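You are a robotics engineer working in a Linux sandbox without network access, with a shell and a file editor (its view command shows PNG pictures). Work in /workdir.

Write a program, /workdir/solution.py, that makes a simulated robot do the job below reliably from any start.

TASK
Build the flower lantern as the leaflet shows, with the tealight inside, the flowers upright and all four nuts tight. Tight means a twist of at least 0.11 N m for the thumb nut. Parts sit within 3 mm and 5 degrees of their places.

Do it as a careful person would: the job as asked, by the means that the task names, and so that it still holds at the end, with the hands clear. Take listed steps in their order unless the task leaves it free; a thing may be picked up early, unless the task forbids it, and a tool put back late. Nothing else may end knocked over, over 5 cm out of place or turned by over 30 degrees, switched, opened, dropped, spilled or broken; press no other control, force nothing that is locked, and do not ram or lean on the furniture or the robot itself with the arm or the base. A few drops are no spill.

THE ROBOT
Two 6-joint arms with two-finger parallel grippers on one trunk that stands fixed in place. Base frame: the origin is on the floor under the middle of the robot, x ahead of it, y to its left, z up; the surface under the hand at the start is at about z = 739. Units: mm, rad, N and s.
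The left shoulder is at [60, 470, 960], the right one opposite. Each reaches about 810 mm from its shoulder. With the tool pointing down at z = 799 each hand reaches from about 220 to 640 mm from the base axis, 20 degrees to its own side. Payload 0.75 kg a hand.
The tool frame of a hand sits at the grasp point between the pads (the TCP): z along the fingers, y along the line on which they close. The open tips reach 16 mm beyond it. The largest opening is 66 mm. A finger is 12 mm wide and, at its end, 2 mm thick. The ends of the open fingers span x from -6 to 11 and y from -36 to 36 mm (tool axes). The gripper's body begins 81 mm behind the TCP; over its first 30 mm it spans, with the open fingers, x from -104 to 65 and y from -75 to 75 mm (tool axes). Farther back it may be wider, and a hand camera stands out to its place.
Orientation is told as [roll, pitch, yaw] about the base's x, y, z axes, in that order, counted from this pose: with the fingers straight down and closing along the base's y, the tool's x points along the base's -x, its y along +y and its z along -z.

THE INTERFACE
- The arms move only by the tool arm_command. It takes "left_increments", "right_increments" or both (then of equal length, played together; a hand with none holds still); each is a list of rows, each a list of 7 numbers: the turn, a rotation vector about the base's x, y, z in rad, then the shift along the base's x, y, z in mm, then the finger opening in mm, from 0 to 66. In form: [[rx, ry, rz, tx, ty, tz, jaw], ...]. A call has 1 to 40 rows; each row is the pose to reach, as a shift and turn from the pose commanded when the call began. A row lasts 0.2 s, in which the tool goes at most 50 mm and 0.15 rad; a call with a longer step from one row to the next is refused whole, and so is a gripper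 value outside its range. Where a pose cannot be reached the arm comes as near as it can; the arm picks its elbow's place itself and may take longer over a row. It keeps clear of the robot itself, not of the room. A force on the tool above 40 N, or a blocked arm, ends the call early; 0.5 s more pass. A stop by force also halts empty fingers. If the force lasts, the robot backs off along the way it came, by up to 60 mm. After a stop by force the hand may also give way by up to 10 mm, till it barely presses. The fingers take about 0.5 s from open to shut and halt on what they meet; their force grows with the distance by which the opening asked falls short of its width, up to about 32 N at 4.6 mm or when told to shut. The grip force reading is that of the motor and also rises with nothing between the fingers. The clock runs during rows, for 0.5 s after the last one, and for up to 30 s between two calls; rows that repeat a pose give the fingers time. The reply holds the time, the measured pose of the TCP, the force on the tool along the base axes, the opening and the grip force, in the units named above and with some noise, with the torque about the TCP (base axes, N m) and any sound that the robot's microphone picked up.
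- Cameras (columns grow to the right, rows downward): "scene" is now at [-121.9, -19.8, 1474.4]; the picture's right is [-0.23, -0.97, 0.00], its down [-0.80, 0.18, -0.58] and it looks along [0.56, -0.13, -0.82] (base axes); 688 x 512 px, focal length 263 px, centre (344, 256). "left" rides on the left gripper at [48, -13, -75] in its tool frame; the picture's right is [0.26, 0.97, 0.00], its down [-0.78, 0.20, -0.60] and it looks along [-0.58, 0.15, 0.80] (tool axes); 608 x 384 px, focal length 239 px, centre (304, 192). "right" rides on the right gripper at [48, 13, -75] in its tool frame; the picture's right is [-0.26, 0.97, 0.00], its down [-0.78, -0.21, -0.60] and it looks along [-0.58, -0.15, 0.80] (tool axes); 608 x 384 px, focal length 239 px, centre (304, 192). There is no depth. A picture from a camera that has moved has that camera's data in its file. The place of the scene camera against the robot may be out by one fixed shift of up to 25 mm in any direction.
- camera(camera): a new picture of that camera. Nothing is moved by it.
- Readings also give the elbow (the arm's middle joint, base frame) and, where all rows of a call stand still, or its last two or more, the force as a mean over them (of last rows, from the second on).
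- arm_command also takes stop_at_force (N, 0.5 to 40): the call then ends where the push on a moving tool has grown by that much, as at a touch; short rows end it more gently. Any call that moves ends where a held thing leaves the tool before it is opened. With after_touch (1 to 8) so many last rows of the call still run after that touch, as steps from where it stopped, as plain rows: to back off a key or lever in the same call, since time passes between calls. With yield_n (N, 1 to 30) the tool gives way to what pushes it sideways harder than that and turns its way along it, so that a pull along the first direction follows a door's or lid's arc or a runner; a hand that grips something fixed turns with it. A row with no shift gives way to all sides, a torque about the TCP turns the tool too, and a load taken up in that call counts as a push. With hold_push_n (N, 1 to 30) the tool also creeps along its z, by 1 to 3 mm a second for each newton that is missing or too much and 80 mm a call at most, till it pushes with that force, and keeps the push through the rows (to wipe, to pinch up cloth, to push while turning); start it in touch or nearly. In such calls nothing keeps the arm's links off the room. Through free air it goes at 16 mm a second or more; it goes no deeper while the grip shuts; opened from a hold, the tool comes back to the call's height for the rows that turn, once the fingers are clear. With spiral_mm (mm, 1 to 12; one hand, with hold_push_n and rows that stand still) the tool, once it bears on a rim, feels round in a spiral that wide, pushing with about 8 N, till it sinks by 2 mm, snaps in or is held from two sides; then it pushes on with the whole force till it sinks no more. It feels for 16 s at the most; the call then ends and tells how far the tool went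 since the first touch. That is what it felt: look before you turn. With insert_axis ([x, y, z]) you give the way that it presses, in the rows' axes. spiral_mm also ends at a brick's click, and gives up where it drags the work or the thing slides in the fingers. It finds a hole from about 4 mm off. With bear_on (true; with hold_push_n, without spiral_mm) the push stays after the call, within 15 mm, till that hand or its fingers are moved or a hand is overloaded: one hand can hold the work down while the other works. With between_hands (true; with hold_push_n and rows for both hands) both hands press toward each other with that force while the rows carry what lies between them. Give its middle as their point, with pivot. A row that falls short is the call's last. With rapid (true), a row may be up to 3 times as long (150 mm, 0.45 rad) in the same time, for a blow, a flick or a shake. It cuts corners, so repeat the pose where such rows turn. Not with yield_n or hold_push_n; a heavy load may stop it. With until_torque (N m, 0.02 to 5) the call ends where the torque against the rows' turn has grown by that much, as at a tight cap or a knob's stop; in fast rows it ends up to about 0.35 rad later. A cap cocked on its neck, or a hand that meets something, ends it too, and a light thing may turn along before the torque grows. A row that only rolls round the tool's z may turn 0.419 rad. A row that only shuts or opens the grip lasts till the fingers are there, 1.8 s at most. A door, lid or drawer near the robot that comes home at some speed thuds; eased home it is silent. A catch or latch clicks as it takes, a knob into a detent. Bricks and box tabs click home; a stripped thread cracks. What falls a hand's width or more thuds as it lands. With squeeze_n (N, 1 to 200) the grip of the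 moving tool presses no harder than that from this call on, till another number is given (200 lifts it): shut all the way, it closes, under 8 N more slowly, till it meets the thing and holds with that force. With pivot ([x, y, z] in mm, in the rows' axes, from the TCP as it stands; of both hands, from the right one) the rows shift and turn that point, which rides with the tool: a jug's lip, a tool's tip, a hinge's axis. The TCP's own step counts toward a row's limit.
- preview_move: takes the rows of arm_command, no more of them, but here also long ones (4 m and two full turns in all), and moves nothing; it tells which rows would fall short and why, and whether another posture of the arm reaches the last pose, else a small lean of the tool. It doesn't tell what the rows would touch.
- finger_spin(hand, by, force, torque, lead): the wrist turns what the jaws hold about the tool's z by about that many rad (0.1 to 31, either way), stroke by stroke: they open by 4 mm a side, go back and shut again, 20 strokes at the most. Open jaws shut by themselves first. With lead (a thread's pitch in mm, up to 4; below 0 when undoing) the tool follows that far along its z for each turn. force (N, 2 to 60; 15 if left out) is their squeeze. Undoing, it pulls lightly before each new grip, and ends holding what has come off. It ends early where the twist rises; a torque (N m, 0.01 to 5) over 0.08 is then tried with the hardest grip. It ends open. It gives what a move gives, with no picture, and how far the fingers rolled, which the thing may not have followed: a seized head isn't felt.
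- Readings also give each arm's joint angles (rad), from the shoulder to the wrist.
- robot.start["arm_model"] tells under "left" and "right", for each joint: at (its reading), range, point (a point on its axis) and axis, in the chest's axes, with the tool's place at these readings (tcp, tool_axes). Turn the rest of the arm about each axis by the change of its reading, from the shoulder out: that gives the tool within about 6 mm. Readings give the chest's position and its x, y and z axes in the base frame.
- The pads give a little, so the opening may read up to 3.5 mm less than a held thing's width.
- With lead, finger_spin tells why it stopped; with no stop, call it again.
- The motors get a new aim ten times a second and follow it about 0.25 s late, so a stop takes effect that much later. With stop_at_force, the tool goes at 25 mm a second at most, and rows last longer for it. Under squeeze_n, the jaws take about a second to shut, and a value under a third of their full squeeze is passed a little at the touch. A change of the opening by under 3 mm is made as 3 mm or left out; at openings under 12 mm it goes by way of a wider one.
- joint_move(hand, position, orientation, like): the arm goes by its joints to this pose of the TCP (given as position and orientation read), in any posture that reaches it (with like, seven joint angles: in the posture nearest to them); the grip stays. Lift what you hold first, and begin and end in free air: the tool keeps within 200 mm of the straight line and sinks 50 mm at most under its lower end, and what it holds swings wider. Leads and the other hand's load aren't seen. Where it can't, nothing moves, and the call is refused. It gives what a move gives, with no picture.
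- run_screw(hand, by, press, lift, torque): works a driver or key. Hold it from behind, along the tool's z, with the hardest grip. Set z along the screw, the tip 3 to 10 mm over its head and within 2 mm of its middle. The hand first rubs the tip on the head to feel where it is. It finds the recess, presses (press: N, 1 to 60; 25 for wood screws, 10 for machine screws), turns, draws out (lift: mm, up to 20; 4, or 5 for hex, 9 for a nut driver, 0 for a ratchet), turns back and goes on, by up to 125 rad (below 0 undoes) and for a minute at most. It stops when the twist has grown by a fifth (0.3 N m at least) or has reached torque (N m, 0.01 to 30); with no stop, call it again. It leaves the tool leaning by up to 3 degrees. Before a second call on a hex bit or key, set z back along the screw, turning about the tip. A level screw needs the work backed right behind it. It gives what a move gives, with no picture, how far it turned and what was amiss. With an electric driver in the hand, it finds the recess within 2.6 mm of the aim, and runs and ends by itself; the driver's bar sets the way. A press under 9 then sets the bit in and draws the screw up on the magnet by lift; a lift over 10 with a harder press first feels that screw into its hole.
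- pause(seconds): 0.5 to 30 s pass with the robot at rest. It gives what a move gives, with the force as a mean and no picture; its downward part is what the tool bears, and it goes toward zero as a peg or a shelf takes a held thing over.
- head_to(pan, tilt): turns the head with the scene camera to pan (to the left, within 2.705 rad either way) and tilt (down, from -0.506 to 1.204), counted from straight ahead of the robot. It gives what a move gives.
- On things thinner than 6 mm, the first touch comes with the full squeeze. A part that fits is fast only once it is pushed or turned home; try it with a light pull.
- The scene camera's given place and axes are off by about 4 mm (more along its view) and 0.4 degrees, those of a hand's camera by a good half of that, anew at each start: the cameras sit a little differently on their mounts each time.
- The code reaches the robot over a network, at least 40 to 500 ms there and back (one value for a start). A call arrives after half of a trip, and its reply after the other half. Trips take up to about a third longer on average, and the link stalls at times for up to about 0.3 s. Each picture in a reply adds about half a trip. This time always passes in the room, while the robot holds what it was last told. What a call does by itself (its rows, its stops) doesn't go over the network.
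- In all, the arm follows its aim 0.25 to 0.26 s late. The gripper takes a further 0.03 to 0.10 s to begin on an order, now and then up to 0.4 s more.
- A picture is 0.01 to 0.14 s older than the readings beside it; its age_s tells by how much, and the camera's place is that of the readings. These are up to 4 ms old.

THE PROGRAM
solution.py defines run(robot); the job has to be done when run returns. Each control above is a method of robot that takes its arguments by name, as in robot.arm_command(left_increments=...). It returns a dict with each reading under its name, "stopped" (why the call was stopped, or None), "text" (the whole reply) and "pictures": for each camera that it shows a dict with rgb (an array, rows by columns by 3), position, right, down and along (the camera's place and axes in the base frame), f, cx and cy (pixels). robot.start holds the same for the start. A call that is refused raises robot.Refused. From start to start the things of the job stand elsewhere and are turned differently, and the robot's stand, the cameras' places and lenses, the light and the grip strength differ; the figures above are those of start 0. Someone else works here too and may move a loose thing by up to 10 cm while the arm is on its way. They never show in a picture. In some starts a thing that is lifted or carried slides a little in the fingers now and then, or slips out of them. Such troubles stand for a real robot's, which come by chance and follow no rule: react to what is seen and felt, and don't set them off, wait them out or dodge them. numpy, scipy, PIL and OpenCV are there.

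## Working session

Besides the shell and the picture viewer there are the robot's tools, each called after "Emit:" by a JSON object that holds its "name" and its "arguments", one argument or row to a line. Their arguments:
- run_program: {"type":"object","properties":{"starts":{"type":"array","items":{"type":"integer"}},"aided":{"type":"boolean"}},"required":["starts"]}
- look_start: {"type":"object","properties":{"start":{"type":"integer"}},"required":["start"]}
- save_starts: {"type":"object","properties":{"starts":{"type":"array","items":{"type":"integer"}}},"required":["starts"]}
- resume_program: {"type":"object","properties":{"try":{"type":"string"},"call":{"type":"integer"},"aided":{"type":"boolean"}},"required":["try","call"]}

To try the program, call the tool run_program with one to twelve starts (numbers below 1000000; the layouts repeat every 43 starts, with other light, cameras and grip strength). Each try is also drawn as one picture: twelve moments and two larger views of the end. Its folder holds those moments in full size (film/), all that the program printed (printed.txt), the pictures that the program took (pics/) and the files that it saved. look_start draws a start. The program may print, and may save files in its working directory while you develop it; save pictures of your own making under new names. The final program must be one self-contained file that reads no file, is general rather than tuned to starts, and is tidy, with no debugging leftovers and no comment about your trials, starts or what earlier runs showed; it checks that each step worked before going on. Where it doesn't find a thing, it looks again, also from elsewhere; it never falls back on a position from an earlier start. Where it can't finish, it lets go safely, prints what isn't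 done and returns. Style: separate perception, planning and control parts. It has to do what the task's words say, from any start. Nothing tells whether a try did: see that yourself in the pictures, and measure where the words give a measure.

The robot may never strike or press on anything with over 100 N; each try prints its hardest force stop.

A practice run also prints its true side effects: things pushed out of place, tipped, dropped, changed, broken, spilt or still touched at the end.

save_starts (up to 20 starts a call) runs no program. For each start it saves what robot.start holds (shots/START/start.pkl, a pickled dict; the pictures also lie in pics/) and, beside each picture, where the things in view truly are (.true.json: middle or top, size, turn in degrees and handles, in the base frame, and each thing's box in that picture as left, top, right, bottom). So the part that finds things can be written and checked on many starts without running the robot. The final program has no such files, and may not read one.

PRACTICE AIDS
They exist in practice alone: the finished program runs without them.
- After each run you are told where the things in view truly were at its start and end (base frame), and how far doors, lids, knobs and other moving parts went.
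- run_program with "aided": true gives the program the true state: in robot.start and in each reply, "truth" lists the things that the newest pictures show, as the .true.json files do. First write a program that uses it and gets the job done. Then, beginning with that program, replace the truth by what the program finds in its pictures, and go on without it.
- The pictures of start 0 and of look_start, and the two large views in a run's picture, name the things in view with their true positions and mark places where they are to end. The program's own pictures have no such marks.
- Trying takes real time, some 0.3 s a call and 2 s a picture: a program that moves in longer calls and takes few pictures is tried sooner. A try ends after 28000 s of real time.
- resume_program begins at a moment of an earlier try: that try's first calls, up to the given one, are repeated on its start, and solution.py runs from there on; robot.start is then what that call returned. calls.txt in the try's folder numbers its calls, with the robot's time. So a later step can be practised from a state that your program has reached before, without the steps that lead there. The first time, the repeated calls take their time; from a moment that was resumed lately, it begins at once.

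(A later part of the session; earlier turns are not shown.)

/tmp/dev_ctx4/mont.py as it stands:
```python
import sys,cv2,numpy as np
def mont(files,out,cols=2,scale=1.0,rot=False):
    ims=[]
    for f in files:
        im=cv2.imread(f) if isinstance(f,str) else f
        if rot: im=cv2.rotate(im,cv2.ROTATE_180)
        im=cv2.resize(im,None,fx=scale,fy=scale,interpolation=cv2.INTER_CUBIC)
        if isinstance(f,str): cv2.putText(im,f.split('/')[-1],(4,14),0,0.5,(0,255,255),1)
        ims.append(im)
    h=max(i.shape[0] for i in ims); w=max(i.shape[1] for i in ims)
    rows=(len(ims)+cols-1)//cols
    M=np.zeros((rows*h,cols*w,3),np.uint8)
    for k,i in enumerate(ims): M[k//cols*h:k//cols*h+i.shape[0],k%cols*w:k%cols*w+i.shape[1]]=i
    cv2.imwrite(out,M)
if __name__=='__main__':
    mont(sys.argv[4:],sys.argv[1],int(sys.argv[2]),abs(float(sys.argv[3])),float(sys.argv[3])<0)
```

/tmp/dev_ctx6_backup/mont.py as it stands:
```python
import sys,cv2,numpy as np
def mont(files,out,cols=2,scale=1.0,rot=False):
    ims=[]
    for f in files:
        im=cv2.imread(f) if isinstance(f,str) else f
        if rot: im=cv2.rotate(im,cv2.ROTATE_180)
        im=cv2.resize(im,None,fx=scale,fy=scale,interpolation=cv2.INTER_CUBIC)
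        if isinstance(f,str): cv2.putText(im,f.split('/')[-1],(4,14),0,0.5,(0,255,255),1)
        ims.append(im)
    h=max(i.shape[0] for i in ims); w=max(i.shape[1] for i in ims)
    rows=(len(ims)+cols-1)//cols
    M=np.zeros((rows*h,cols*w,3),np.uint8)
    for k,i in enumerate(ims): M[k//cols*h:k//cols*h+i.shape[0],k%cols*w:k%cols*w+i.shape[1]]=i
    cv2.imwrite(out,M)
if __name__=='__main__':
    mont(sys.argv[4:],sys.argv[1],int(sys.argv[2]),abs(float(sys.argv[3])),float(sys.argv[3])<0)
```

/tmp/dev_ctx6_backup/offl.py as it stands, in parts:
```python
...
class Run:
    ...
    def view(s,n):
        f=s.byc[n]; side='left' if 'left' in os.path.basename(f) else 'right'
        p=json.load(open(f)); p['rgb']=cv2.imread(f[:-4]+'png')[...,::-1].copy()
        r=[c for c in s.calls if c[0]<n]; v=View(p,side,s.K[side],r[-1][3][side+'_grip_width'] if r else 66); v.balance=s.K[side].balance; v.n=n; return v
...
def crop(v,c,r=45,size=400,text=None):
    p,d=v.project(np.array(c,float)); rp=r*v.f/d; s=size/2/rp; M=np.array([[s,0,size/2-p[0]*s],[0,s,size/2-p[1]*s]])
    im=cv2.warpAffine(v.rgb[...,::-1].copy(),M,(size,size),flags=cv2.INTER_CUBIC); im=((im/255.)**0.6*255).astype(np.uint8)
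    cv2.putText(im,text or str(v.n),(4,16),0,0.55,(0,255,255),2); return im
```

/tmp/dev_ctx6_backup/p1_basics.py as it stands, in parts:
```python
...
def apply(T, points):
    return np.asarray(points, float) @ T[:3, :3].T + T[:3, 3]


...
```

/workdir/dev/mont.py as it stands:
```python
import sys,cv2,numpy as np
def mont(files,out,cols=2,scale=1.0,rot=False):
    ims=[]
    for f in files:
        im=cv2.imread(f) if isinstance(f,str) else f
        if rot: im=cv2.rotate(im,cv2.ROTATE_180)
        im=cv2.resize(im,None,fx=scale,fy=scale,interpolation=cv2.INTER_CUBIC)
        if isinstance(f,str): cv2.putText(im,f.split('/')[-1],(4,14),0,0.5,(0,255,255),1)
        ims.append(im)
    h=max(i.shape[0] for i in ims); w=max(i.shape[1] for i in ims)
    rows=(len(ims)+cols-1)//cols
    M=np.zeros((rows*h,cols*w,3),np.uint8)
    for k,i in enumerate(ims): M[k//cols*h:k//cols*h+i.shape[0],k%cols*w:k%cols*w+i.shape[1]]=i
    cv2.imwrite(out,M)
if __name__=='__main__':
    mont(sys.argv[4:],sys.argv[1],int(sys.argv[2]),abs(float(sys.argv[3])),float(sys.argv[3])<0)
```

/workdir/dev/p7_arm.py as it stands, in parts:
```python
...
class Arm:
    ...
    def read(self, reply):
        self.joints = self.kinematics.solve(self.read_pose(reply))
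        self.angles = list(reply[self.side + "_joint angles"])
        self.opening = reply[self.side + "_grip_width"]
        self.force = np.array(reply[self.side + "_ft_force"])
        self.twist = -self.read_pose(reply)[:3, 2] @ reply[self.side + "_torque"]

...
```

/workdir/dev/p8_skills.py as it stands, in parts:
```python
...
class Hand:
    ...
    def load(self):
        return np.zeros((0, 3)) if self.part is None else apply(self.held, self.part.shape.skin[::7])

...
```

```bash
cd /workdir; sed -n 128,202p dev/p2_shapes.py; grep -n "nut" runs/033_start67/log.txt | head -20 | cut -c1-160; python3 - <<'E'
import json,glob
for n in (24,23,12,15,40):
    for f in sorted(glob.glob(f'shots/{n}/pics/*scene*.true.json'))[:1]:
        d=json.load(open(f))
        L=d if isinstance(d,list) else d.get('things',d)
        for t in L:
            if 'nut' in json.dumps(t): print(n,json.dumps(t)[:260])
E
```

```text
ROD_PLACES = 40.0 * np.array([[1, 1, 0], [-1, 1, 0], [-1, -1, 0], [1, -1, 0]])
BASE_SIDE, BASE_TOP, POCKET_FLOOR, RING_TOP = 120.0, 20.0, 14.0, 28.0
ROD_WIDTH, ROD_TOP = 4.8, 119.0
POST_WIDTH, POST_HEIGHT = 18.0, 92.0
PANE_WIDTH, PANE_THICKNESS, PANE_HEIGHT = 68.0, 4.0, 85.0
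ROOF_SIDE, ROOF_PLATE, KNOB_RADIUS = 112.0, 5.0, 15.0
NUT_RADIUS, NUT_HEIGHT = 10.0, 11.5
TEALIGHT_RADIUS, TEALIGHT_HEIGHT = 19.0, 19.5
BOARD_SIZE = np.array([300.0, 640.0, 11.0])


def base_shape():
    shape = Shape("base", "brown", 3.0, 4).block((BASE_SIDE, BASE_SIDE, BASE_TOP))
    shape.drum(22.4, RING_TOP - BASE_TOP, UP * BASE_TOP, "gold", rims=False, solid=False)
    shape.circle(22.5, UP * (RING_TOP - 1), UP, 1, "gold").circle(19.9, UP * (RING_TOP - 1), UP, -1, "gold")
    for place in ROD_PLACES:
        shape.square(20.5, place + UP * BASE_TOP)
        shape.drum(ROD_WIDTH / 2, ROD_TOP - 12 - BASE_TOP, place + UP * BASE_TOP, "any", rims=False)
        shape.drum(ROD_WIDTH / 2, 12, place + UP * (ROD_TOP - 12), "any")
    return shape.finish()


def post_shape():
    shape = Shape("post", "brown", 2.0, 4).block((11, 11, POST_HEIGHT))
    for place in ROD_PLACES:
        shape.block((6.5, 6.5, POST_HEIGHT), np.sign(place) * (POST_WIDTH - 6.6) / 2)
    return shape.circle(3.0, UP * POST_HEIGHT, UP, 0, "any").circle(3.0, 0 * UP, -UP, 0, "any").finish()


def roof_shape():
    shape = Shape("roof", "brown", 3.0, 4).block((ROOF_SIDE, ROOF_SIDE, ROOF_PLATE))
    for place in ROD_PLACES:
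        shape.circle(3.6, place + UP * ROOF_PLATE, UP, 0, "any")
    shape.drum(KNOB_RADIUS, 24, UP * 9, rims=False).circle(18, UP * ROOF_PLATE, UP, 0)
    return shape.drum(18, 1, UP * 34).drum(8, 7, UP * 35, rims=False).finish()


def nut_shape():
    shape = Shape("nut", "gold", 1.5, 0).drum(NUT_RADIUS, NUT_HEIGHT - 1.2, 0.6 * UP)
    for level, face in ((0, -UP), (NUT_HEIGHT, UP)):
        shape.circle(2.75, UP * level, face, 0, "any").circle(NUT_RADIUS - 0.6, UP * level, face, 0)
    return shape.finish()


def tealight_shape():
    shape = Shape("tealight", "white", 2.0, 0).drum(TEALIGHT_RADIUS, TEALIGHT_HEIGHT)
    return shape.drum(3.5, 12, UP * (TEALIGHT_HEIGHT + 3), "flame", rims=False).finish()


BASE, POST, ROOF, NUT, TEALIGHT = base_shape(), post_shape(), roof_shape(), nut_shape(), tealight_shape()
PANE = Shape("pane", "reddish", 1.0, 2).block((PANE_WIDTH, PANE_THICKNESS, PANE_HEIGHT), colour="rosy").finish()
BOARD = Shape("board", "tan", 8.0, 2).block(BOARD_SIZE).finish()


@functools.lru_cache
def symmetries(shape, upright=False):
    """The poses at which a shape looks as it does at the origin."""
    count = shape.turns or 24
    turns = [standing(0, 0, 0, k * 2 * np.pi / count) for k in range(count)]
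    if shape in (POST, NUT) and not upright:
        turns += [pose(UP * shape.height, rot_x(np.pi)) @ turn for turn in turns]
    return np.array(turns)


# Cuts through a finger: z, the two ends in x, and its inner and outer face from the pad's plane.
FINGER_CUTS = ((16, -1, 6, 0, 2), (0, -8, 11, 1, 11), (-20, -16, 17, 2, 19), (-48, -29, 27, 5, 24), (-75, -22, 22, 5, 24))
FINGERTIP = 16.0
FULL_OPENING = 66.0


def finger_corners(opening, sign):
    return np.vstack([box((x0, x1), sign * (opening / 2 + np.array([inner, outer])), (z,))
                      for z, x0, x1, inner, outer in FINGER_CUTS])
13:  62   80    nut 0.00 (427.6 -252.0 755.4 yaw 0.0 tilt 2.3) 0.94 958
14:  62   80    nut 0.00 (333.7 17.8 756.0 yaw -0.0 tilt 0.8) 0.94 691
15:  62   80    nut 0.00 (606.6 -278.4 746.5 yaw -0.0 tilt 0.5) 0.74 800
16:  62   80    nut 0.00 (576.3 -43.6 757.0 yaw 0.0 tilt 1.6) 0.82 744
19:  62   80 SHIFT nut (333.8 17.8 750.3 yaw -0.0 tilt 0.8) -> (292.1 -228.3 750.7 yaw -0.6 tilt 0.0) right 0 3.8
20:  64  115    locate nut (333.3 18.1 750.1 yaw -0.0 tilt 0.0) [-0.5  0.4 -0.2 10.5  9.7 -0. ] 0.85 314
30:  80  134    locate nut (291.6 -229.4 750.5 yaw 44.6 tilt 0.0) [-0.6 -0.4 -0.2  0.1  0.8  0. ] 0.84 310
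58: 149  231    nut 0.00 (427.7 -251.8 755.2 yaw 0.0 tilt 1.0) 0.94 1062
59: 149  231    nut 0.00 (291.5 -229.7 755.6 yaw 44.6 tilt 1.5) 0.90 822
60: 149  231    nut 0.00 (607.2 -278.3 745.8 yaw -0.0 tilt 1.0) 0.72 602
61: 149  231    nut 0.00 (576.4 -43.6 757.3 yaw 0.0 tilt 1.5) 0.86 919
400: 496  681 BUILD nut (291.4 -229.8 749.9 yaw 44.6 tilt 1.5) seat 1 right 0
401: 499  689    locate nut (291.7 -229.9 749.2 yaw 44.6 tilt 0.1) [  0.3  -0.1  -0.7  12.5 -23.   -0.1] 0.82 303
421: 524  719    nut gap 3.74 [ 0.9  1.1 -0.2] 0.77 [-0.12 -0.87 17.21]
424: 531  729    nut gap 4.31 [ 0.4 -0.5  1.2] 0.77 [-0.54  0.69 17.41]
427: 538  739    nut gap 2.50 [-1.7  0.4 -1.2] 0.78 [-1.4   1.06 18.41]
431: 547  750    nut gap 2.14 [ 0.1 -0.4  0.2] 0.75 [ 0.39 -0.94 18.96]
434: 554  760    nut gap 1.73 [1.6 1.3 0.2] 0.74 [ 1.95 -0.81 21.22]
438: 564  772    nut gap 0.53 [ 0.  -0.5 -0.6] 0.73 [ 0.71 -0.21 18.79]
459: 589  795    nut gap 0.07 [1.5 0.3 0.1] 0.75 [ 0.34  0.6  18.06]
24 {"name": "thumb nut", "centre": [329.0, 22.0, 756.0], "size": [19.0, 19.0, 12.0], "yaw": -105.0, "tilt": 0, "foot_top_z": [750.0, 762.0], "box": [387, 315, 396, 325]}
24 {"name": "thumb nut", "centre": [573.0, -37.0, 757.0], "size": [19.0, 19.0, 12.0], "yaw": -54.0, "tilt": 0, "foot_top_z": [751.0, 763.0], "box": [423, 246, 431, 254]}
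24 {"name": "thumb nut", "centre": [425.0, -247.0, 756.0], "size": [19.0, 19.0, 12.0], "yaw": -17.0, "tilt": 0, "foot_top_z": [750.0, 762.0], "box": [503, 306, 513, 316]}
24 {"name": "thumb nut", "centre": [605.0, -272.0, 747.0], "size": [19.0, 19.0, 12.0], "yaw": 111.0, "tilt": 180, "foot_top_z": [741.0, 753.0], "box": [509, 258, 518, 265]}
23 {"name": "thumb nut", "centre": [217.0, -113.0, 750.0], "size": [19.0, 19.0, 12.0], "yaw": 86.0, "tilt": 43, "foot_top_z": [739.0, 762.0], "box": [422, 364, 432, 372]}
23 {"name": "thumb nut", "centre": [380.0, -118.0, 756.0], "size": [19.0, 19.0, 12.0], "yaw": 48.0, "tilt": 0, "foot_top_z": [750.0, 762.0], "box": [428, 302, 437, 311]}
23 {"name": "thumb nut", "centre": [538.0, -252.0, 751.0], "size": [19.0, 19.0, 12.0], "yaw": -89.0, "tilt": 90, "foot_top_z": [738.0, 763.0], "box": [478, 264, 487, 271]}
23 {"name": "thumb nut", "centre": [538.0, -297.0, 751.0], "size": [19.0, 19.0, 12.0], "yaw": -84.0, "tilt": 90, "foot_top_z": [738.0, 763.0], "box": [496, 267, 503, 274]}
12 {"name": "thumb nut", "centre": [313.0, -301.0, 748.0], "size": [19.0, 19.0, 12.0], "yaw": -63.0, "tilt": 90, "foot_top_z": [736.0, 761.0], "box": [473, 272, 481, 279]}
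12 {"name": "thumb nut", "centre": [548.0, -36.0, 756.0], "size": [19.0, 19.0, 12.0], "yaw": 161.0, "tilt": 0, "foot_top_z": [750.0, 762.0], "box": [390, 197, 396, 204]}
12 {"name": "thumb nut", "centre": [461.0, -177.0, 756.0], "size": [19.0, 19.0, 12.0], "yaw": 104.0, "tilt": 0, "foot_top_z": [750.0, 762.0], "box": [431, 224, 439, 231]}
12 {"name": "thumb nut", "centre": [390.0, -169.0, 756.0], "size": [19.0, 19.0, 12.0], "yaw": 24.0, "tilt": 0, "foot_top_z": [750.0, 762.0], "box": [428, 242, 436, 249]}
15 {"name": "thumb nut", "centre": [420.0, -409.0, 748.0], "size": [19.0, 19.0, 12.0], "yaw": -155.0, "tilt": 90, "foot_top_z": [736.0, 761.0]}
15 {"name": "thumb nut", "centre": [239.0, -244.0, 756.0], "size": [19.0, 19.0, 12.0], "yaw": 103.0, "tilt": 0, "foot_top_z": [750.0, 762.0], "box": [366, 295, 372, 302]}
15 {"name": "thumb nut", "centre": [252.0, -346.0, 756.0], "size": [19.0, 19.0, 12.0], "yaw": -75.0, "tilt": 0, "foot_top_z": [750.0, 762.0], "box": [393, 281, 400, 288]}
15 {"name": "thumb nut", "centre": [514.0, -271.0, 757.0], "size": [19.0, 19.0, 12.0], "yaw": -83.0, "tilt": 0, "foot_top_z": [751.0, 763.0]}
40 {"name": "thumb nut", "centre": [281.0, -308.0, 748.0], "size": [19.0, 19.0, 12.0], "yaw": 22.0, "tilt": 90, "foot_top_z": [736.0, 761.0], "box": [446, 250, 455, 259]}
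40 {"name": "thumb nut", "centre": [332.0, 72.0, 756.0], "size": [19.0, 19.0, 12.0], "yaw": 69.0, "tilt": 0, "foot_top_z": [750.0, 762.0], "box": [293, 242, 301, 251]}
40 {"name": "thumb nut", "centre": [406.0, -203.0, 756.0], "size": [19.0, 19.0, 12.0], "yaw": -76.0, "tilt": 0, "foot_top_z": [750.0, 762.0], "box": [397, 211, 405, 219]}
40 {"name": "thumb nut", "centre": [349.0, -175.0, 756.0], "size": [19.0, 19.0, 12.0], "yaw": -142.0, "tilt": 0, "foot_top_z": [750.0, 762.0], "box": [390, 229, 398, 238]}
```

```bash
cd /workdir; cat dev/offl.py; ls runs/033_start67/pics | head -5; ls runs/033_start67/pics | wc -l
```

```text
# offline access to a dev run: state, views
exec(open('/workdir/dev/lib.py').read())
import json,re
SHAPES={s.name:s for s in (BASE,POST,ROOF,NUT,TEALIGHT,PANE,RACK,BOARD)}
class Run:
    def __init__(s,run):
        s.dir='/workdir/runs/'+run; s.calls=pickle.load(open(s.dir+'/calls.pkl','rb')); s.states=sorted(int(f[:4]) for f in os.listdir(s.dir+'/state'))
        S=s.state(s.states[0]); s.K={}
        for k,a in S['arms'].items(): K=s.K[k]=Kinematics((60,470*SIDES[k],960),a['mount']); K.errors,K.stand=a['errors'],a['stand']; K.balance=a['balance']
        s.pics={int(os.path.basename(f).split('_')[0]):f for f in glob.glob(s.dir+'/pics/*.json') if 'true' not in f and 'scene' not in f}
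        s.cams=[int(l.split()[0]) for l in open(s.dir+'/calls.txt') if l.split()[-1]=='camera']
        s.pics=sorted((json.load(open(f)).get('time_s',int(os.path.basename(f).split('_')[0])),os.path.getmtime(f),f) for f in glob.glob(s.dir+'/pics/*.json') if 'true' not in f and not os.path.basename(f).startswith('000_'))
        s.cams=s.cams[len(s.cams)-len(s.pics):]; s.byc=dict(zip(s.cams,[p[2] for p in s.pics]))
    def state(s,n): return pickle.load(open(s.dir+'/state/%04d.pkl'%max(k for k in s.states if k<=n),'rb'))
    def bench(s,n):
        S=s.state(n); b=Bench(); b.board=S['board']
        def P(d): p=Part(SHAPES[d['shape']],d['pose']); vars(p).update(d,shape=p.shape); return p
        b.parts=[P(d) for d in S['parts']]; b.base=b.parts[0]; b.racks=[P(d) for d in S['racks']]; return b
    def view(s,n):
        f=s.byc[n]; side='left' if 'left' in os.path.basename(f) else 'right'
        p=json.load(open(f)); p['rgb']=cv2.imread(f[:-4]+'png')[...,::-1].copy()
        r=[c for c in s.calls if c[0]<n]; v=View(p,side,s.K[side],r[-1][3][side+'_grip_width'] if r else 66); v.balance=s.K[side].balance; v.n=n; return v
    def views(s,a,b): return [s.view(n) for n in s.cams if a<=n<=b]
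def crop(v,c,r=45,size=400,text=None):
    p,d=v.project(np.array(c,float)); rp=r*v.f/d; s=size/2/rp; M=np.array([[s,0,size/2-p[0]*s],[0,s,size/2-p[1]*s]])
    im=cv2.warpAffine(v.rgb[...,::-1].copy(),M,(size,size),flags=cv2.INTER_CUBIC); im=((im/255.)**0.6*255).astype(np.uint8)
    cv2.putText(im,text or str(v.n),(4,16),0,0.55,(0,255,255),2); return im
000_left.json
000_left.png
000_right.json
000_right.png
000_scene.json
616
```

```bash
cd /workdir; export OMP_NUM_THREADS=1 OPENBLAS_NUM_THREADS=1; cat > /tmp/v1.py <<'E'
exec(open('/workdir/dev/offl.py').read())
ims=[]
R=Run('033_start67')
print([c for c in R.cams if 495<c<530 or 680<c<730])
for n,c in ((499,(291.7,-229.9,755)),(686,(607.1,-278.5,745)),(704,(291,-275,755))):
    ims.append(crop(R.view(n),c,18,380,'67 %d'%n))
for n in (505,506,507,508,509,510,710,712):
    if n in R.cams:
        v=R.view(n); 
        T=v.tool if hasattr(v,'tool') else None
        ims.append(crop(v,apply(T,(0,0,12)),18,380,'67 held %d'%n))
R=Run('033_start109')
for n,c in ((599,(526.4,-298.8,747.2)),(617,(474.7,80.6,754))):
    ims.append(crop(R.view(n),c,18,380,'109 %d'%n))
for n in (604,606,627,629):
    v=R.view(n); ims.append(crop(v,apply(v.tool,(0,0,12)),18,380,'109 held %d'%n))
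sys.path.insert(0,'/workdir/dev')
from mont import mont
mont(ims,'/tmp/m.png',4)
E
python3 /tmp/v1.py; python3 - <<'E'
import json,glob,collections
for n in range(43):
    seen={}
    for f in sorted(glob.glob(f'/workdir/shots/{n}/pics/*.true.json')):
        d=json.load(open(f))
        L=d if isinstance(d,list) else d.get('things',d)
        for t in L:
            if t.get('tilt',0)>5: seen[(t['name'],tuple(t['centre']))]=t['tilt']
    if seen: print(n,[(k[0][:8],k[1],v) for k,v in seen.items() if 'nut' in k[0] or 'post' in k[0]])
E
```

```text
[496, 499, 505, 507, 509, 512, 520, 522, 524, 529, 683, 686, 692, 694, 696, 702, 704, 710, 712, 714, 717, 722, 724, 726]
0 []
1 []
2 []
3 [('thumb nu', (536.0, -246.0, 752.0), 29)]
6 []
7 [('thumb nu', (583.0, 140.0, 752.0), 37)]
8 [('thumb nu', (635.0, 127.0, 752.0), 34)]
10 [('thumb nu', (316.0, 147.0, 750.0), 43)]
11 []
12 [('thumb nu', (313.0, -301.0, 748.0), 90)]
14 [('thumb nu', (338.0, -299.0, 750.0), 46)]
15 [('thumb nu', (420.0, -409.0, 748.0), 90)]
17 [('thumb nu', (316.0, -311.0, 750.0), 38)]
20 [('thumb nu', (266.0, -45.0, 750.0), 47)]
23 [('thumb nu', (217.0, -113.0, 750.0), 43), ('thumb nu', (538.0, -252.0, 751.0), 90), ('thumb nu', (538.0, -297.0, 751.0), 90)]
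24 [('thumb nu', (605.0, -272.0, 747.0), 180)]
26 [('thumb nu', (452.0, -300.0, 750.0), 42)]
28 []
29 []
30 [('thumb nu', (316.0, -144.0, 750.0), 47)]
35 []
36 []
37 [('thumb nu', (317.0, -40.0, 750.0), 43)]
39 []
40 [('thumb nu', (281.0, -308.0, 748.0), 90)]
41 []
```

View /tmp/m.png

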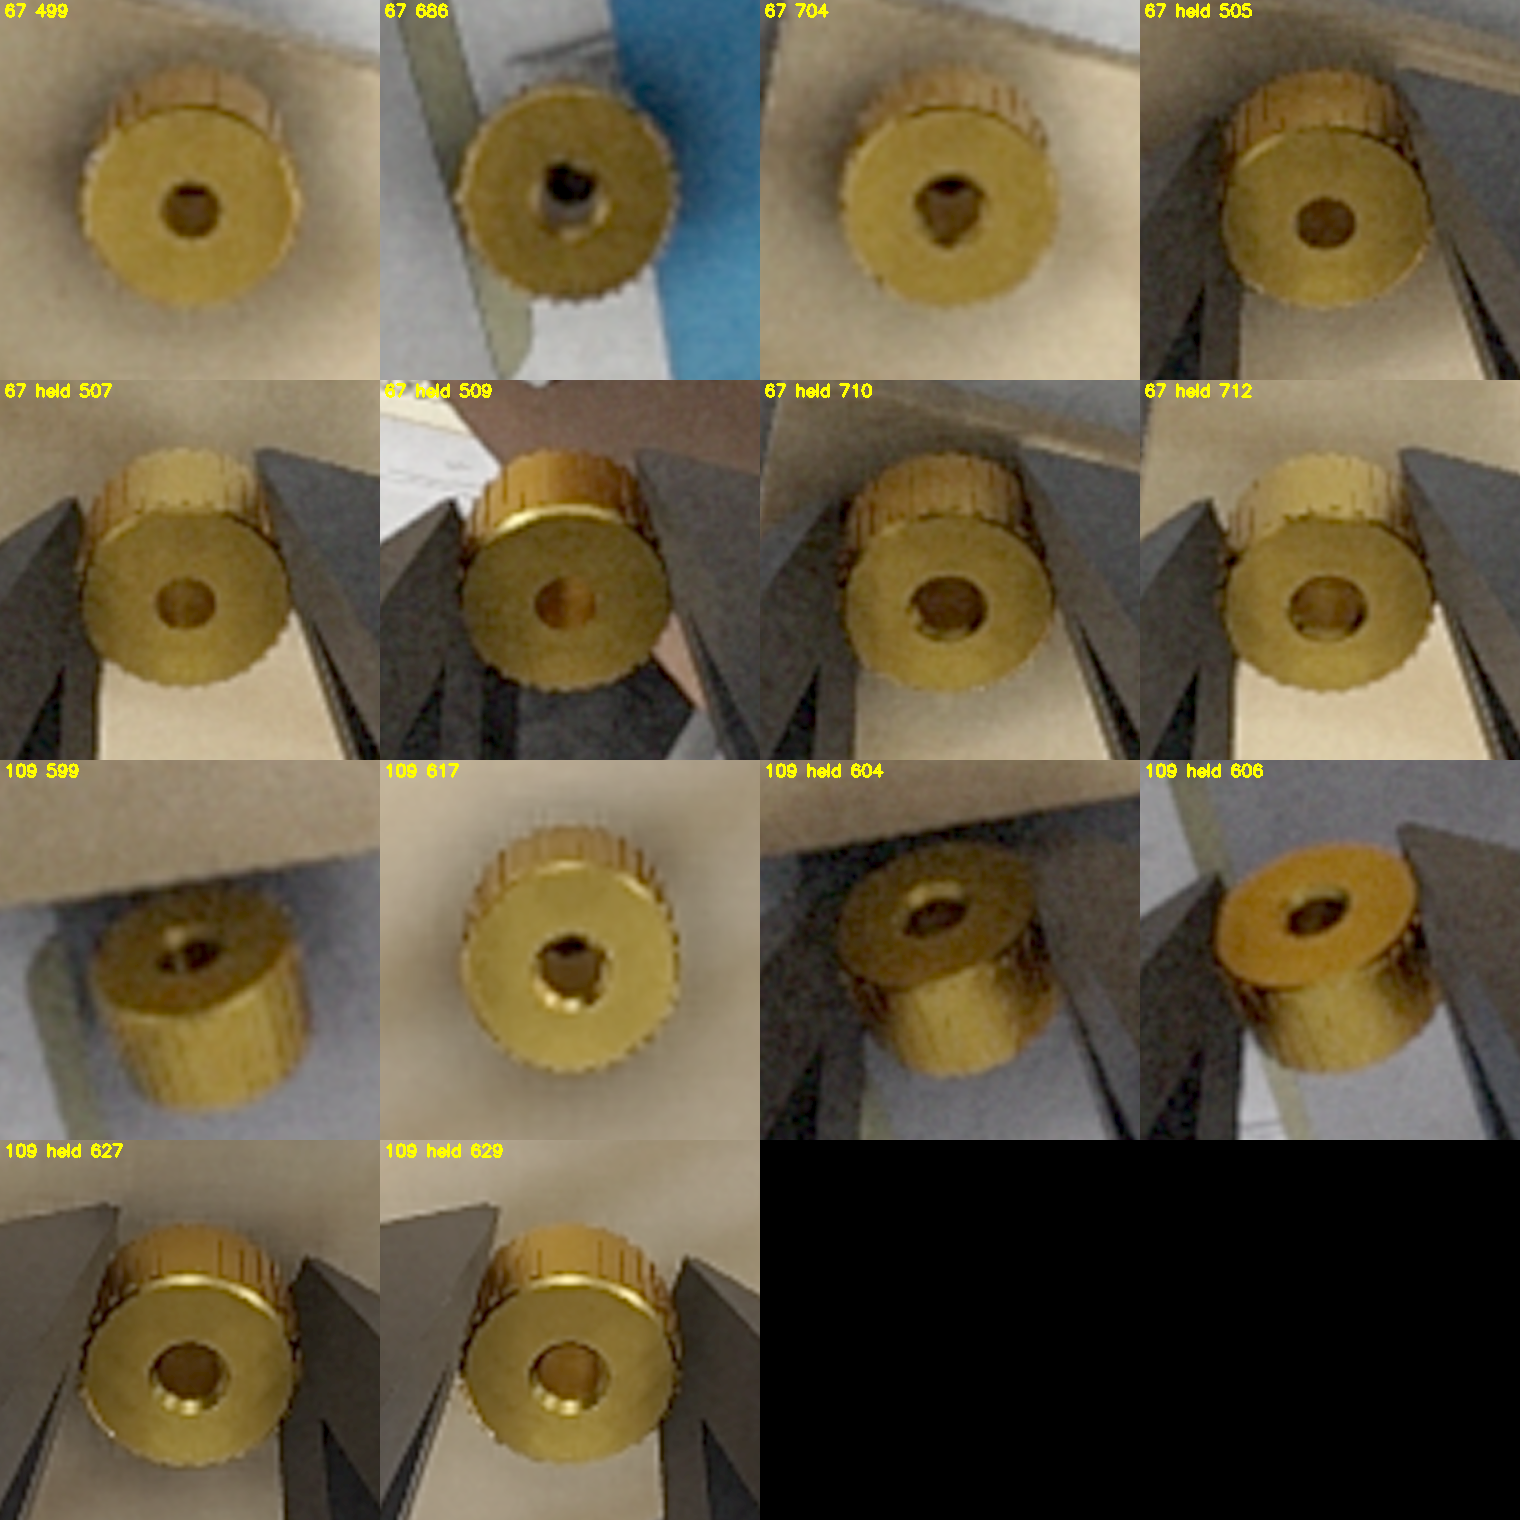

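```bash
cd /workdir; cat dev/p6_plan.py
```

```text
# ======================================================================================
# Planning: hands, grips, places and ways
# ======================================================================================

HAND_BLOCKS = (box((-25, 25), (-75, 75), (-100, -73)),     # the fingers' rail
               box((40, 65), (-33, 33), (-115, -72)),      # the camera
               box((-110, 65), (-28, 28), (-140, -93)),    # the brackets
               box((-35, 35), (-35, 35), (-240, -100)))    # the wrist
LEAST_JOINTS = np.array([-2.0, -1.6, 0.1, -2.6, 0.3, -2.9])
MOST_JOINTS = np.array([2.0, 1.215, 2.9, 2.6, 2.1, 2.9])
WRIST_REACH = 592.0
DECK_FRONT, DECK_TOP = 194.0, 836.0  # the platform on which the arms stand, with a margin
STAND_OFF = 45.0  # from where a thing is looked at before it is gripped
LIFT = 25.0
RELEASE = 10.0    # by how much the fingers open to let go
BASE_GYRATION = 50.0  # the radius at which the board's friction on the base acts


@functools.lru_cache
def hand_model(opening):
    """The planes of the hand's convex pieces, and points along their edges."""
    fingers = [finger_corners(opening, sign) for sign in (-1, 1)]
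    halfway = [np.unique((corners[:, None] + corners).reshape(-1, 3) / 2, axis=0) for corners in HAND_BLOCKS]
    return [convex(corners) for corners in (*fingers, *HAND_BLOCKS)], np.vstack(fingers + halfway)


class Grip:
    """A way to hold a shape: the tool's pose in the shape's frame, and the width between the pads."""

    def __init__(self, point, in_tool, width, tilt, yaw=0.0, gap=9.0):
        self.tool = pose(point, tool_axes(0, -tilt, yaw)) @ pose(-np.array(in_tool, float))
        self.held = inverse(self.tool)
        self.point, self.width, self.tilt = point, width, tilt
        self.opening = min(FULL_OPENING, width + 2 * gap)


def tilts(least, most):
    return np.radians([t for t in (*range(-90, -10, 10), *range(-10, 30, 5), *range(30, 91, 10)) if least <= t <= most])


GRIPS = {
    POST: [Grip(UP * (POST_HEIGHT - 15), (2, 0, 4 if abs(t) < 0.65 else 11), POST_WIDTH, t) for t in tilts(-60, 60)],
    PANE: [Grip(UP * (PANE_HEIGHT - 12), (2, 0, 2 if abs(t) < 0.3 else 7), PANE_THICKNESS, t) for t in tilts(-30, 30)],
    ROOF: [Grip(UP * 22, (1, 0, 6), 2 * KNOB_RADIUS, t, yaw) for t in tilts(0, 30) for yaw in np.arange(4) * np.pi / 8],
    NUT: [Grip(UP * NUT_HEIGHT / 2, (0, 0, 12.5), 2 * NUT_RADIUS, t, gap=7) for t in tilts(-80, 80)],
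    TEALIGHT: [Grip(UP * 15, (1.5, 0, 11), 2 * TEALIGHT_RADIUS, t) for t in tilts(-90, 90)],
}
MOST_TILT = {TEALIGHT: 0.1, POST: 0.6, PANE: 0.6, ROOF: 0.6, NUT: 0.0}
BUILDING_GRIPS = {shape: [grip for grip in grips if abs(grip.tilt) <= MOST_TILT[shape]] for shape, grips in GRIPS.items()}


def as_released(shape, held):
    """The pose, over its place on the board, in which a held part is let go: a round one that
    is held at a steep angle is left to tip onto its foot."""
    tilt = np.arctan2(-held[2, 0], -held[2, 2])
    if shape.turns or abs(tilt) < 0.6:
        return np.eye(4)
    axes = rot_y(-np.sign(tilt) * min(abs(tilt) - 0.45, 0.6))
    return pose([*(shape.middle - axes @ shape.middle)[:2], resting(shape, axes, 0)], axes)


def trailing(T, grip, step):
    """The pose of the base at T once it has been dragged by step; held by a round rod, it swings into line."""
    for _ in range(8):
        swing = np.cross(T[:3, :3] @ grip.point, step / 8)[2] / BASE_GYRATION ** 2 if grip.width == ROD_WIDTH else 0.0
        T = standing(*(T[:3, 3] + step / 8), yaw_of(T) + swing)
    return T


def meets_deck(T, opening):
    points = apply(T, hand_model(round(opening))[1])
    return ((points[:, 0] < DECK_FRONT) & (points[:, 2] < DECK_TOP)).any()


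def backed(T, distance):
    return T @ pose((0, 0, -distance))


def wrists(tools):
    return tools[..., :3, 3] - Kinematics.HAND * tools[..., :3, 2]


def stretch_cost(distance, limit=WRIST_REACH):
    return np.where(distance < limit, (np.maximum(distance - 545, 0) / 25) ** 2, np.inf)


def lean_cost(tools):
    lean = np.arccos(np.clip(-tools[..., 2, 2], -1, 1))
    return np.where(lean < 1.1, (lean / 0.4) ** 2, np.inf)


class Planner:
    """Chooses hands, grips, places and ways; a cost of infinity stands for impossible."""

    def __init__(self, bench, kinematics):
        self.bench, self.kinematics = bench, kinematics

    def shoulder(self, side):
        return apply(self.kinematics[side].stand, self.kinematics[side].shoulder)

    def stretch(self, side, points):
        return np.linalg.norm(points - self.shoulder(side), axis=-1)

    def obstacles(self, *without):
        return np.vstack([part.skin for part in self.bench.others(*without)])

    def clearance(self, T, opening, obstacles):
        """How far the hand at T stays from the obstacles' points, the ground and the leaflet."""
        solids, corners = hand_model(round(opening))
        corners = apply(T, corners)
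        on_board = apply(inverse(self.bench.board), corners)
        behind = BOARD_SIZE[0] / 2 + 45 + 0.5 * on_board[:, 2].clip(0) - on_board[:, 0]
        least = min(behind.min(), 3 * self.bench.height_over_ground(corners).min())
        points = obstacles[(obstacles > corners.min(0) - [20, 20, 0.5]).all(1) & (obstacles < corners.max(0) + 20).all(1)]
        if len(points):
            points = apply(inverse(T), points)
            least = min(least, *(outside_by(planes, points).min() for planes in solids))
        return least

    def posture_cost(self, side, T, opening):
        """The hand has to be clear of the deck both where it is and where the robot reads it to be."""
        q = self.kinematics[side].reading_for(T)
        if q is None or (q < LEAST_JOINTS).any() or (q > MOST_JOINTS).any():
            return np.inf
        if meets_deck(raised(T, 4), opening) or meets_deck(self.kinematics[side].forward(q), opening):
            return np.inf
        return 0.15 * q[5] ** 2 + 0.3 * q[3] ** 2 + (max(q[1] - 1.12, 0) / 0.02) ** 2

    def rough_costs(self, side, tools, shifts, back):
        """The cost of reaching the tool poses, also shifted by each of the shifts and backed by back."""
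        points = [wrists(tools), wrists(backed(tools, back)), *(wrists(tools) + shift for shift in shifts)]
        return stretch_cost(self.stretch(side, np.array(points)).max(0)) + lean_cost(tools)

    def best_tool(self, side, tools, shifts, opening, obstacles, back=0.0):
        """The cost of the cheapest of the tool poses, and that pose."""
        costs, best = self.rough_costs(side, tools, shifts, back), (np.inf, None)
        for k in np.argsort(costs):
            if costs[k] >= best[0]:
                break
            cost = costs[k] + max(self.posture_cost(side, T, opening) for T in (tools[k], backed(tools[k], back), shifted(tools[k], shifts[-1])))
            if cost < best[0]:
                room = min(self.clearance(backed(tools[k], d), opening, obstacles) for d in {0, back / 2, back})
                cost += (6 / room) ** 2 if room > 1.5 else np.inf
                if cost < best[0]:
                    best = cost, tools[k]
        return best

    def taking(self, side, part, grip, obstacles):
        """The cost of taking a part with a grip, and the tool's pose for it."""
        tools = part.pose @ symmetries(part.shape) @ grip.tool
        return self.best_tool(side, tools, [LIFT * UP], grip.opening, obstacles, STAND_OFF)

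    def putting(self, side, shape, places, held, width, obstacles, lift=LIFT):
        """The cost of putting a shape, at held in the tool's frame, on the best of the places."""
        tools = np.vstack([place @ symmetries(shape, True) @ as_released(shape, held) @ inverse(held) for place in places])
        return self.best_tool(side, tools, [lift * UP], width + RELEASE, obstacles)

    def building(self, side, shape, seat, held, width, obstacles):
        """The cost of filling a seat, and the tool's pose there."""
        return self.putting(side, shape, [self.bench.seat_pose(shape, seat)], held, width, obstacles, ENTRY[shape] + 12)

    def building_options(self, shape):
        """For each open seat, the hardest first, the (cost, side, grip) with which it can be filled."""
        obstacles, options = self.obstacles(), {}
        for seat in self.bench.open_seats(shape):
            ways = [(self.building(side, shape, seat, grip.held, grip.width, obstacles)[0], side, grip)
                    for side in SIDES for grip in BUILDING_GRIPS[shape]]
            options[seat] = sorted((way for way in ways if way[0] < np.inf), key=lambda way: way[0])
        return dict(sorted(options.items(), key=lambda item: -item[1][0][0] if item[1] else 0))

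    def direct(self, parts, ways):
        """The cheapest (part, side, grip) that takes one of the parts in one of the ways, or None."""
        best = np.inf, None
        for part in parts:
            obstacles = self.obstacles(part)
            for cost, side, grip in ways:
                if cost < best[0]:
                    cost += self.taking(side, part, grip, obstacles)[0]
                    if cost < best[0]:
                        best = cost, (part, side, grip)
        return best[1]

    def spots(self, shape, points, avoided=()):
        """Places for a shape that are clear of the points, and the cost of their crowding, which is high among
        the avoided points. The roof lies square to the board; round things may also stand just beside it."""
        bench = self.bench
        places = box(np.arange(-135, 136, 15), np.arange(-300, 301, 15), (0,))
        if not shape.turns:
            beside = BOARD_SIZE[1] / 2 + shape.radius + 30
            places = np.vstack([places, box(np.arange(-120, 61, 15), (-beside, beside), (-BOARD_SIZE[2],))])
        size, norm = (ROOF_SIDE / 2, np.inf) if shape is ROOF else (shape.radius, 2)
        room, tall_room, later_room = (KDTree(apply(inverse(bench.board), p)[:, :2]).query(places[:, :2], p=norm)[0] - size
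                                       for p in (points, points[points[:, 2] > bench.level + 60], np.reshape(avoided, (-1, 3))))
        off_board, places = places[:, 2] < 0, apply(bench.board, places)
        free = (room > 12) & (off_board | (bench.beyond_edge(places) < -min(size + 4.5, 30)))
        costs = (20 / room.clip(1)) ** 2 + (70 / (tall_room + size).clip(1)) ** 2 + 10 * (later_room < 12) + 2 * off_board
        return places[free], costs[free]

    def reach_costs(self, side, places, shape, held, limit):
        """Roughly the cost of having a part at the places, with the hand leaning the best way."""
        tool = as_released(shape, held) @ inverse(held)
        wrist, away = wrists(tool), places - self.shoulder(side)
        distance = np.hypot(np.hypot(away[:, 0], away[:, 1]) - np.hypot(*wrist[:2]), away[:, 2] + wrist[2] + LIFT)
        return stretch_cost(distance, limit) + lean_cost(tool)

    def setting_down(self, part, holds, users, reserved=np.zeros((0, 3)), avoided=()):
        """The cheapest (cost, index of the hold, place) to set a part down from one of the holds
        (cost, side, held, width), if possible where one of the users (side, grip) can take it."""
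        shape, obstacles, best = part.shape, self.obstacles(part), (np.inf, None, None)
        places, crowding = self.spots(shape, np.vstack([obstacles, reserved]), avoided)
        later = np.min([self.reach_costs(side, places, shape, grip.held, np.inf) for side, grip in users], 0)
        costs = np.array([cost + self.reach_costs(side, places, shape, held, WRIST_REACH) for cost, side, held, _ in holds])
        yaws = yaw_of(self.bench.board) + np.arange(4 if shape is POST else 1) * np.pi / 8
        for k in np.argsort(costs.min(0) + crowding + later)[:80]:
            if costs[:, k].min() + crowding[k] + later[k] >= best[0] - 2:
                break
            for index, yaw in itertools.product(np.argsort(costs[:, k])[:4], yaws):
                cost, side, held, width = holds[index]
                there = Part(shape, standing(*places[k], yaw))
                cost += crowding[k] + self.putting(side, shape, [there.pose], held, width, obstacles)[0]
                if cost < best[0]:
                    cost += min(later[k] + 15, *(self.taking(user, there, grip, obstacles)[0] for user, grip in users))
                    best = min(best, (cost, index, there.pose), key=lambda plan: plan[0])
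        return best

    def takes(self, part, *without):
        """The (cost, side, grip) with which a part can be taken, were some others not there."""
        obstacles = self.obstacles(part, *without)
        takes = ((self.taking(side, part, grip, obstacles)[0], side, grip) for side in SIDES for grip in GRIPS[part.shape])
        return (take for take in takes if take[0] < np.inf)

    def shifting(self, part, users, reserved, avoided):
        """The cheapest (cost, part, side, grip, place) to take a part and set it down, see setting_down."""
        takes = list(self.takes(part))
        holds = [(cost, side, grip.held, grip.width) for cost, side, grip in takes]
        cost, index, place = self.setting_down(part, holds, users, reserved, avoided) if takes else (np.inf, None, None)
        return (cost, part, *takes[index][1:], place) if cost < np.inf else (np.inf, part, None, None, None)

    def hindering(self, part):
        """The fewest loose neighbours that keep the hands from a part."""
        near = [other for other in self.bench.loose() if other.shape not in (BASE, PANE) and other is not part
                and np.linalg.norm(other.middle - part.middle) < 160]
        groups = (group for count in range(3) for group in itertools.combinations(near, count))
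        return next((group for group in groups if any(self.takes(part, *group))), ())

    def handles(self):
        """The grips by which the lantern can be dragged, in lists of one width."""
        bench, leans = self.bench, np.radians(np.arange(-40, 41, 10))
        if bench.built(ROOF):
            return [[Grip(UP * (POST_TOP + 22), (1, 0, 6), 2 * KNOB_RADIUS, t, k * np.pi / 8) for t in tilts(0, 30) for k in range(16)]]
        handles = []
        for seat, place in enumerate(ROD_PLACES):
            kinds = [(65, 4, ROD_WIDTH, 16) if seat in bench.open_seats(POST) else (85, 4, POST_WIDTH, 4)]
            for height, depth, width, turns in kinds + [(ROD_TOP - 5, 12, ROD_WIDTH, 16)] * bool(bench.built(PANE)):
                handles.append([Grip(place + UP * height, (2, 0, depth), width, t, 2 * np.pi * k / turns) for t in leans for k in range(turns)])
        return handles

    def dragging(self, route):
        """The (side, grip, route) to drag the lantern along the route, or along as much of it as can be."""
        base, lantern = self.bench.base.pose, self.bench.lantern()
        own, passed = self.obstacles(*self.bench.others(*lantern)), self.obstacles(*lantern)[::5]
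        own, passed = (points[points[:, 2] > self.bench.level + 35] for points in (own, passed))
        while len(route) > 1:
            options = []
            for grips in self.handles():
                poses = list(itertools.accumulate(np.diff(route, axis=0), lambda T, step: trailing(T, grips[0], step), initial=base))
                shifts = np.array([apply(T, grips[0].point) for T in poses]) - apply(base, grips[0].point)
                swing = np.ptp(np.unwrap([yaw_of(T) for T in poses]))
                leading = unit(base[:2, :3] @ grips[0].point) @ unit(route[-1, :2])
                obstacles = np.vstack([own, *(np.vstack([passed, apply(T @ inverse(base), own[::5])]) - shift for T, shift in zip(poses, shifts))])
                tools = base @ np.array([grip.tool for grip in grips])
                for side in SIDES if swing < 1.9 else ():
                    cost, tool = self.best_tool(side, tools, shifts + LIFT * UP, grips[0].opening, obstacles, STAND_OFF)
                    if tool is not None:
                        options.append((cost - leading + 2 * swing ** 2, side, grips[abs(tools - tool).sum((1, 2)).argmin()]))
            if options:
                return (*min(options, key=lambda option: option[0])[1:], route)
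            route = route[:len(route) * 3 // 4]
        raise Trouble("the lantern can't be dragged")

    def aloft(self, side, T, load):
        """T raised till the hand and load, points in its frame, are over all on the bench, and
        drawn toward the shoulder as far as that needs."""
        lowest = apply(T, np.vstack([hand_model(round(FULL_OPENING))[1], load]))[:, 2].min()
        T = raised(T, max(0, self.bench.ceiling() - lowest))
        inward = unit((self.shoulder(side) - wrists(T)) * [1, 1, 0])
        while self.stretch(side, wrists(T)) > WRIST_REACH + 4:
            T = shifted(T, 2 * inward)
        return T

    def way(self, side, start, goal, load):
        """Tool poses that lead from start to goal: up, across and down, unless it is near."""
        step = difference(goal, start)
        if np.hypot(*step[:2]) < 12 and np.linalg.norm(step[3:]) < 0.12:
            return between(start, goal)
        kinematics = self.kinematics[side]
        up, over = (self.aloft(side, T, load) for T in (start, goal))
        a, b = (kinematics.reading_for(T) for T in (up, over))
        across = [self.aloft(side, kinematics.true_tool(q), load) for q in np.linspace(a, b, 2 + int(abs(b - a).max() / 0.15))]
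        return between(start, up) + across[1:] + between(over, goal)


# ======================================================================================
# Planning: where the lantern stands
# ======================================================================================

class Sites:
    """The arms reach over the lantern only on some of the board. This plans, on a grid of shifts
    from its present place, where it stands for each of the leaflet's steps that are left."""

    GRID = 20.0
    SHIFT_COST = 3.0        # of moving the lantern or another part
    OUT_OF_REACH = 70.0     # the cost of a seat that has to be filled with the lantern elsewhere
    PASSING, STANDING = 16.0, 45.0  # the room that it needs from loose parts

    def __init__(self, planner, stay=True):
        self.planner, self.bench = planner, planner.bench
        self.base = self.bench.base.pose
        shifts = box(np.arange(-300, 301, self.GRID), np.arange(-600, 601, self.GRID), (0,))
        self.shifts = shifts[np.argsort(np.linalg.norm(shifts, axis=1))]
        room = np.minimum(-self.bench.beyond_edge(self.base[:3, 3] + self.shifts) - 62,
                          np.min([self.gaps(part.skin[::9], True) for part in self.bench.racks + self.bench.loose(PANE)], 0) - 20)
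        allowed = room >= min(0, room[0] - 2)
        self.shifts, self.cramped = self.shifts[allowed], -0.2 * room[allowed].clip(max=0)
        self.cramped += 100 * (not stay) * (np.linalg.norm(self.shifts, axis=1) < 50)
        self.margin = 7.0 * self.shifts.any(1)  # a move doesn't end exactly where it should
        self.gap_to = {part: self.gaps(part.skin[::5], part.shape is POST) for part in self.bench.loose() if part.shape not in (BASE, PANE)}
        self.clearing = {part: self.SHIFT_COST * (50 if not any(planner.takes(part)) else 2 if part.shape.turns else 1) for part in self.gap_to}
        self.costs = {shape: self.step_costs(shape) for shape in steps_from(self.bench.due())}
        self.routes = self.plan()
        self.next_route = self.routes[self.bench.due()]

    def gaps(self, points, swinging=False):
        """How far the nearest of the points lies outside the base's outline, at each shift."""
        tree, shifts = KDTree(apply(inverse(self.base), points)[:, :2]), (self.shifts @ self.base[:3, :3])[:, :2]
        gaps = tree.query(shifts, p=np.inf)[0] - BASE_SIDE / 2
        return np.minimum(gaps, tree.query(shifts)[0] - BASE.radius + 10) if swinging else gaps

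    def filling_costs(self, side, shape, seat, grip, lantern):
        """The cost of filling a seat, at each shift."""
        tools = self.bench.seat_pose(shape, seat) @ symmetries(shape, True) @ grip.tool
        distance = self.planner.stretch(side, wrists(tools) + UP * (ENTRY[shape] + 12) + self.shifts[:, None])
        costs = np.where(distance + self.margin[:, None] < WRIST_REACH, (np.maximum(distance - 565, 0) / 18) ** 2, np.inf) + 0.1 * lean_cost(tools)
        clear = [np.isfinite(costs[:, k]).any() and self.planner.clearance(T, grip.width + RELEASE, lantern) > 3 for k, T in enumerate(tools)]
        return costs[:, clear].min(1, initial=np.inf)

    def fetching_costs(self, side, part, grip):
        """The cost of taking a part from beside the lantern, at each shift."""
        tools = part.pose @ symmetries(part.shape, tilt_of(part.pose) < 1) @ grip.tool
        costs = np.full(len(self.shifts), np.inf)
        for T, cost in zip(tools, self.planner.rough_costs(side, tools, [LIFT * UP], STAND_OFF)):
            if cost < np.inf:
                points = apply(T, hand_model(round(grip.opening))[1])
                costs = np.minimum(costs, np.where(self.gaps(points[points[:, 2] < self.bench.level + ROD_TOP + 4]) > self.margin - 7, 0.1 * cost, np.inf))
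        return costs

    def relay_costs(self, side, part):
        """The cost of shifting a part to where a hand can take it to build it in, at each shift."""
        planner, shape = self.planner, part.shape
        staying = [other for other in self.gap_to if other is not part and other.shape in steps_from(shape)] + self.bench.racks
        places, costs = planner.spots(shape, np.vstack([other.skin[::5] for other in staying] or [np.zeros((0, 3))]))
        takes = [planner.reach_costs(taker, places, shape, grip.held, WRIST_REACH - 8) for taker in SIDES for grip in GRIPS[shape][::2]
                 if planner.rough_costs(taker, part.pose @ symmetries(shape) @ grip.tool, [LIFT * UP], STAND_OFF).min() < np.inf]
        costs = costs + np.min(takes or [np.full(len(places), np.inf)], 0)
        costs += np.min([planner.reach_costs(side, places, shape, grip.held, WRIST_REACH - 8) for grip in BUILDING_GRIPS[shape]], 0)
        away = (places - self.base[:3, 3] - self.shifts[:, None]) @ self.base[:3, :2]
        clear = abs(away).max(2) - BASE_SIDE / 2 > max(65, shape.radius + 15) + self.margin[:, None]
        return self.SHIFT_COST + np.where(clear, 0.3 * costs, np.inf).min(1, initial=40)

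    def step_costs(self, shape):
        """The cost of building in what is left of a shape, at each shift."""
        bench = self.bench
        earlier = [other for other in SEATS if other not in steps_from(shape)]
        lantern = np.vstack([bench.base.skin, *(apply(self.base @ seat, other.skin) for other in earlier for seat in SEATS[other])])
        seats, parts = bench.open_seats(shape), bench.loose(shape)
        table = np.full((len(seats), len(seats), len(self.shifts)), np.inf)
        for side in SIDES:
            relays = [np.inf if shape is PANE else self.relay_costs(side, part) for part in parts]
            for grip in BUILDING_GRIPS[shape]:
                filling = np.array([self.filling_costs(side, shape, seat, grip, lantern) for seat in seats])
                fetching = np.zeros_like(filling)
                for row, part, relay in zip(fetching, parts, relays):
                    row += np.minimum(relay, self.fetching_costs(side, part, grip))
                table = np.minimum(table, fetching[:, None] + filling)
        orders = itertools.permutations(range(len(seats)))
        return np.min([table[range(len(seats)), order].clip(max=self.OUT_OF_REACH).sum(0) for order in orders], 0)

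    def hems_in(self, part):
        """At each shift, whether a part has to be cleared away before the lantern is moved there."""
        return self.gap_to[part] < (self.PASSING if part.shape is ROOF else self.STANDING)

    def move_costs(self, shape):
        """The cost of moving the lantern from each shift to each before a step, and the shift passed last on the way."""
        lengths = np.linalg.norm(self.shifts[:, None] - self.shifts, axis=2)
        late = PANE not in steps_from(shape) or self.bench.built(PANE)
        steps, arriving = lengths / 300, np.full(len(lengths), self.SHIFT_COST * (4 if late else 1))
        for part, gap in self.gap_to.items():
            if part.shape in steps_from(shape):
                hit = gap < min(self.PASSING, gap[0] - 1)
                steps += self.clearing[part] * np.outer(~hit, hit)
                arriving += self.clearing[part] * (self.hems_in(part) & ~hit)
        costs, before = dijkstra(np.where(lengths < 1.5 * self.GRID, steps, 0), return_predecessors=True)
        return (costs + arriving) * (lengths > 0), before

    def plan(self):
        """For each shape that is left, the indices of the shifts along which the lantern moves before it is built in."""
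        value, choices = 0, []
        for shape in reversed(steps_from(self.bench.due())):
            costs, before = self.move_costs(shape)
            costs += value + self.costs[shape] + self.cramped
            value = costs.min(1)
            choices.insert(0, (shape, costs.argmin(1), before))
        here, routes = 0, {}
        for shape, goals, before in choices:
            route = [goals[here]]
            while route[0] != here:
                route.insert(0, before[here, route[0]])
            here, routes[shape] = route[-1], route
        log("sites %.1f" % value[0], [tuple((self.base[:2, 3] + self.shifts[r[-1]][:2]).round().astype(int).tolist()) for r in routes.values()])
        return routes

    def hopeless(self):
        shape = self.bench.due()
        return self.costs[shape].min() >= self.OUT_OF_REACH * len(self.bench.open_seats(shape))

    def blockers(self):
        """The loose parts that are in the way of the next move."""
        route = self.next_route
        return [part for part, gap in self.gap_to.items()
                if gap[route[1:]].min() < min(self.PASSING, gap[0] - 1) or self.hems_in(part)[route[-1]]]

    def users(self, shape):
        """The (side, grip) that are likely to build in a shape."""
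        place = self.base[:3, 3] + self.shifts[self.routes[shape][-1]]
        distances = {side: self.planner.stretch(side, place) for side in SIDES}
        return [(side, grip) for side in SIDES if distances[side] < min(distances.values()) + 40 for grip in BUILDING_GRIPS[shape][::2]]

    def swept(self, route, shape):
        """Points that mark the room which the lantern needs from a shape, along a route and at its end."""
        outline = box(*[np.linspace(-BASE_SIDE / 2, BASE_SIDE / 2, 13)] * 2, (0,))
        return np.vstack([*(apply(self.base, 1.15 * outline) + self.shifts[k] for k in route),
                          apply(self.base, (1.65 if len(route) > 1 and shape is not ROOF else 1) * outline) + self.shifts[route[-1]],
                          apply(self.base, outline) + self.shifts[route[-1]] + UP * ROD_TOP])

    def shifting(self, part, users=None, keep_clear=()):
        """Planner.shifting to a place that the lantern doesn't need, nor the hands to get at some other parts."""
        routes = [route for shape, route in self.routes.items() if part.shape in steps_from(shape)]
        reserved, avoided = ([self.swept(route, part.shape) for route in chosen] for chosen in (routes[:1], routes))
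        reserved += [other.middle + radius * ring_directions(24) for other in keep_clear for radius in range(20, 141, 20)]
        return self.planner.shifting(part, users or self.users(part.shape), np.vstack(reserved), np.vstack(avoided))
```

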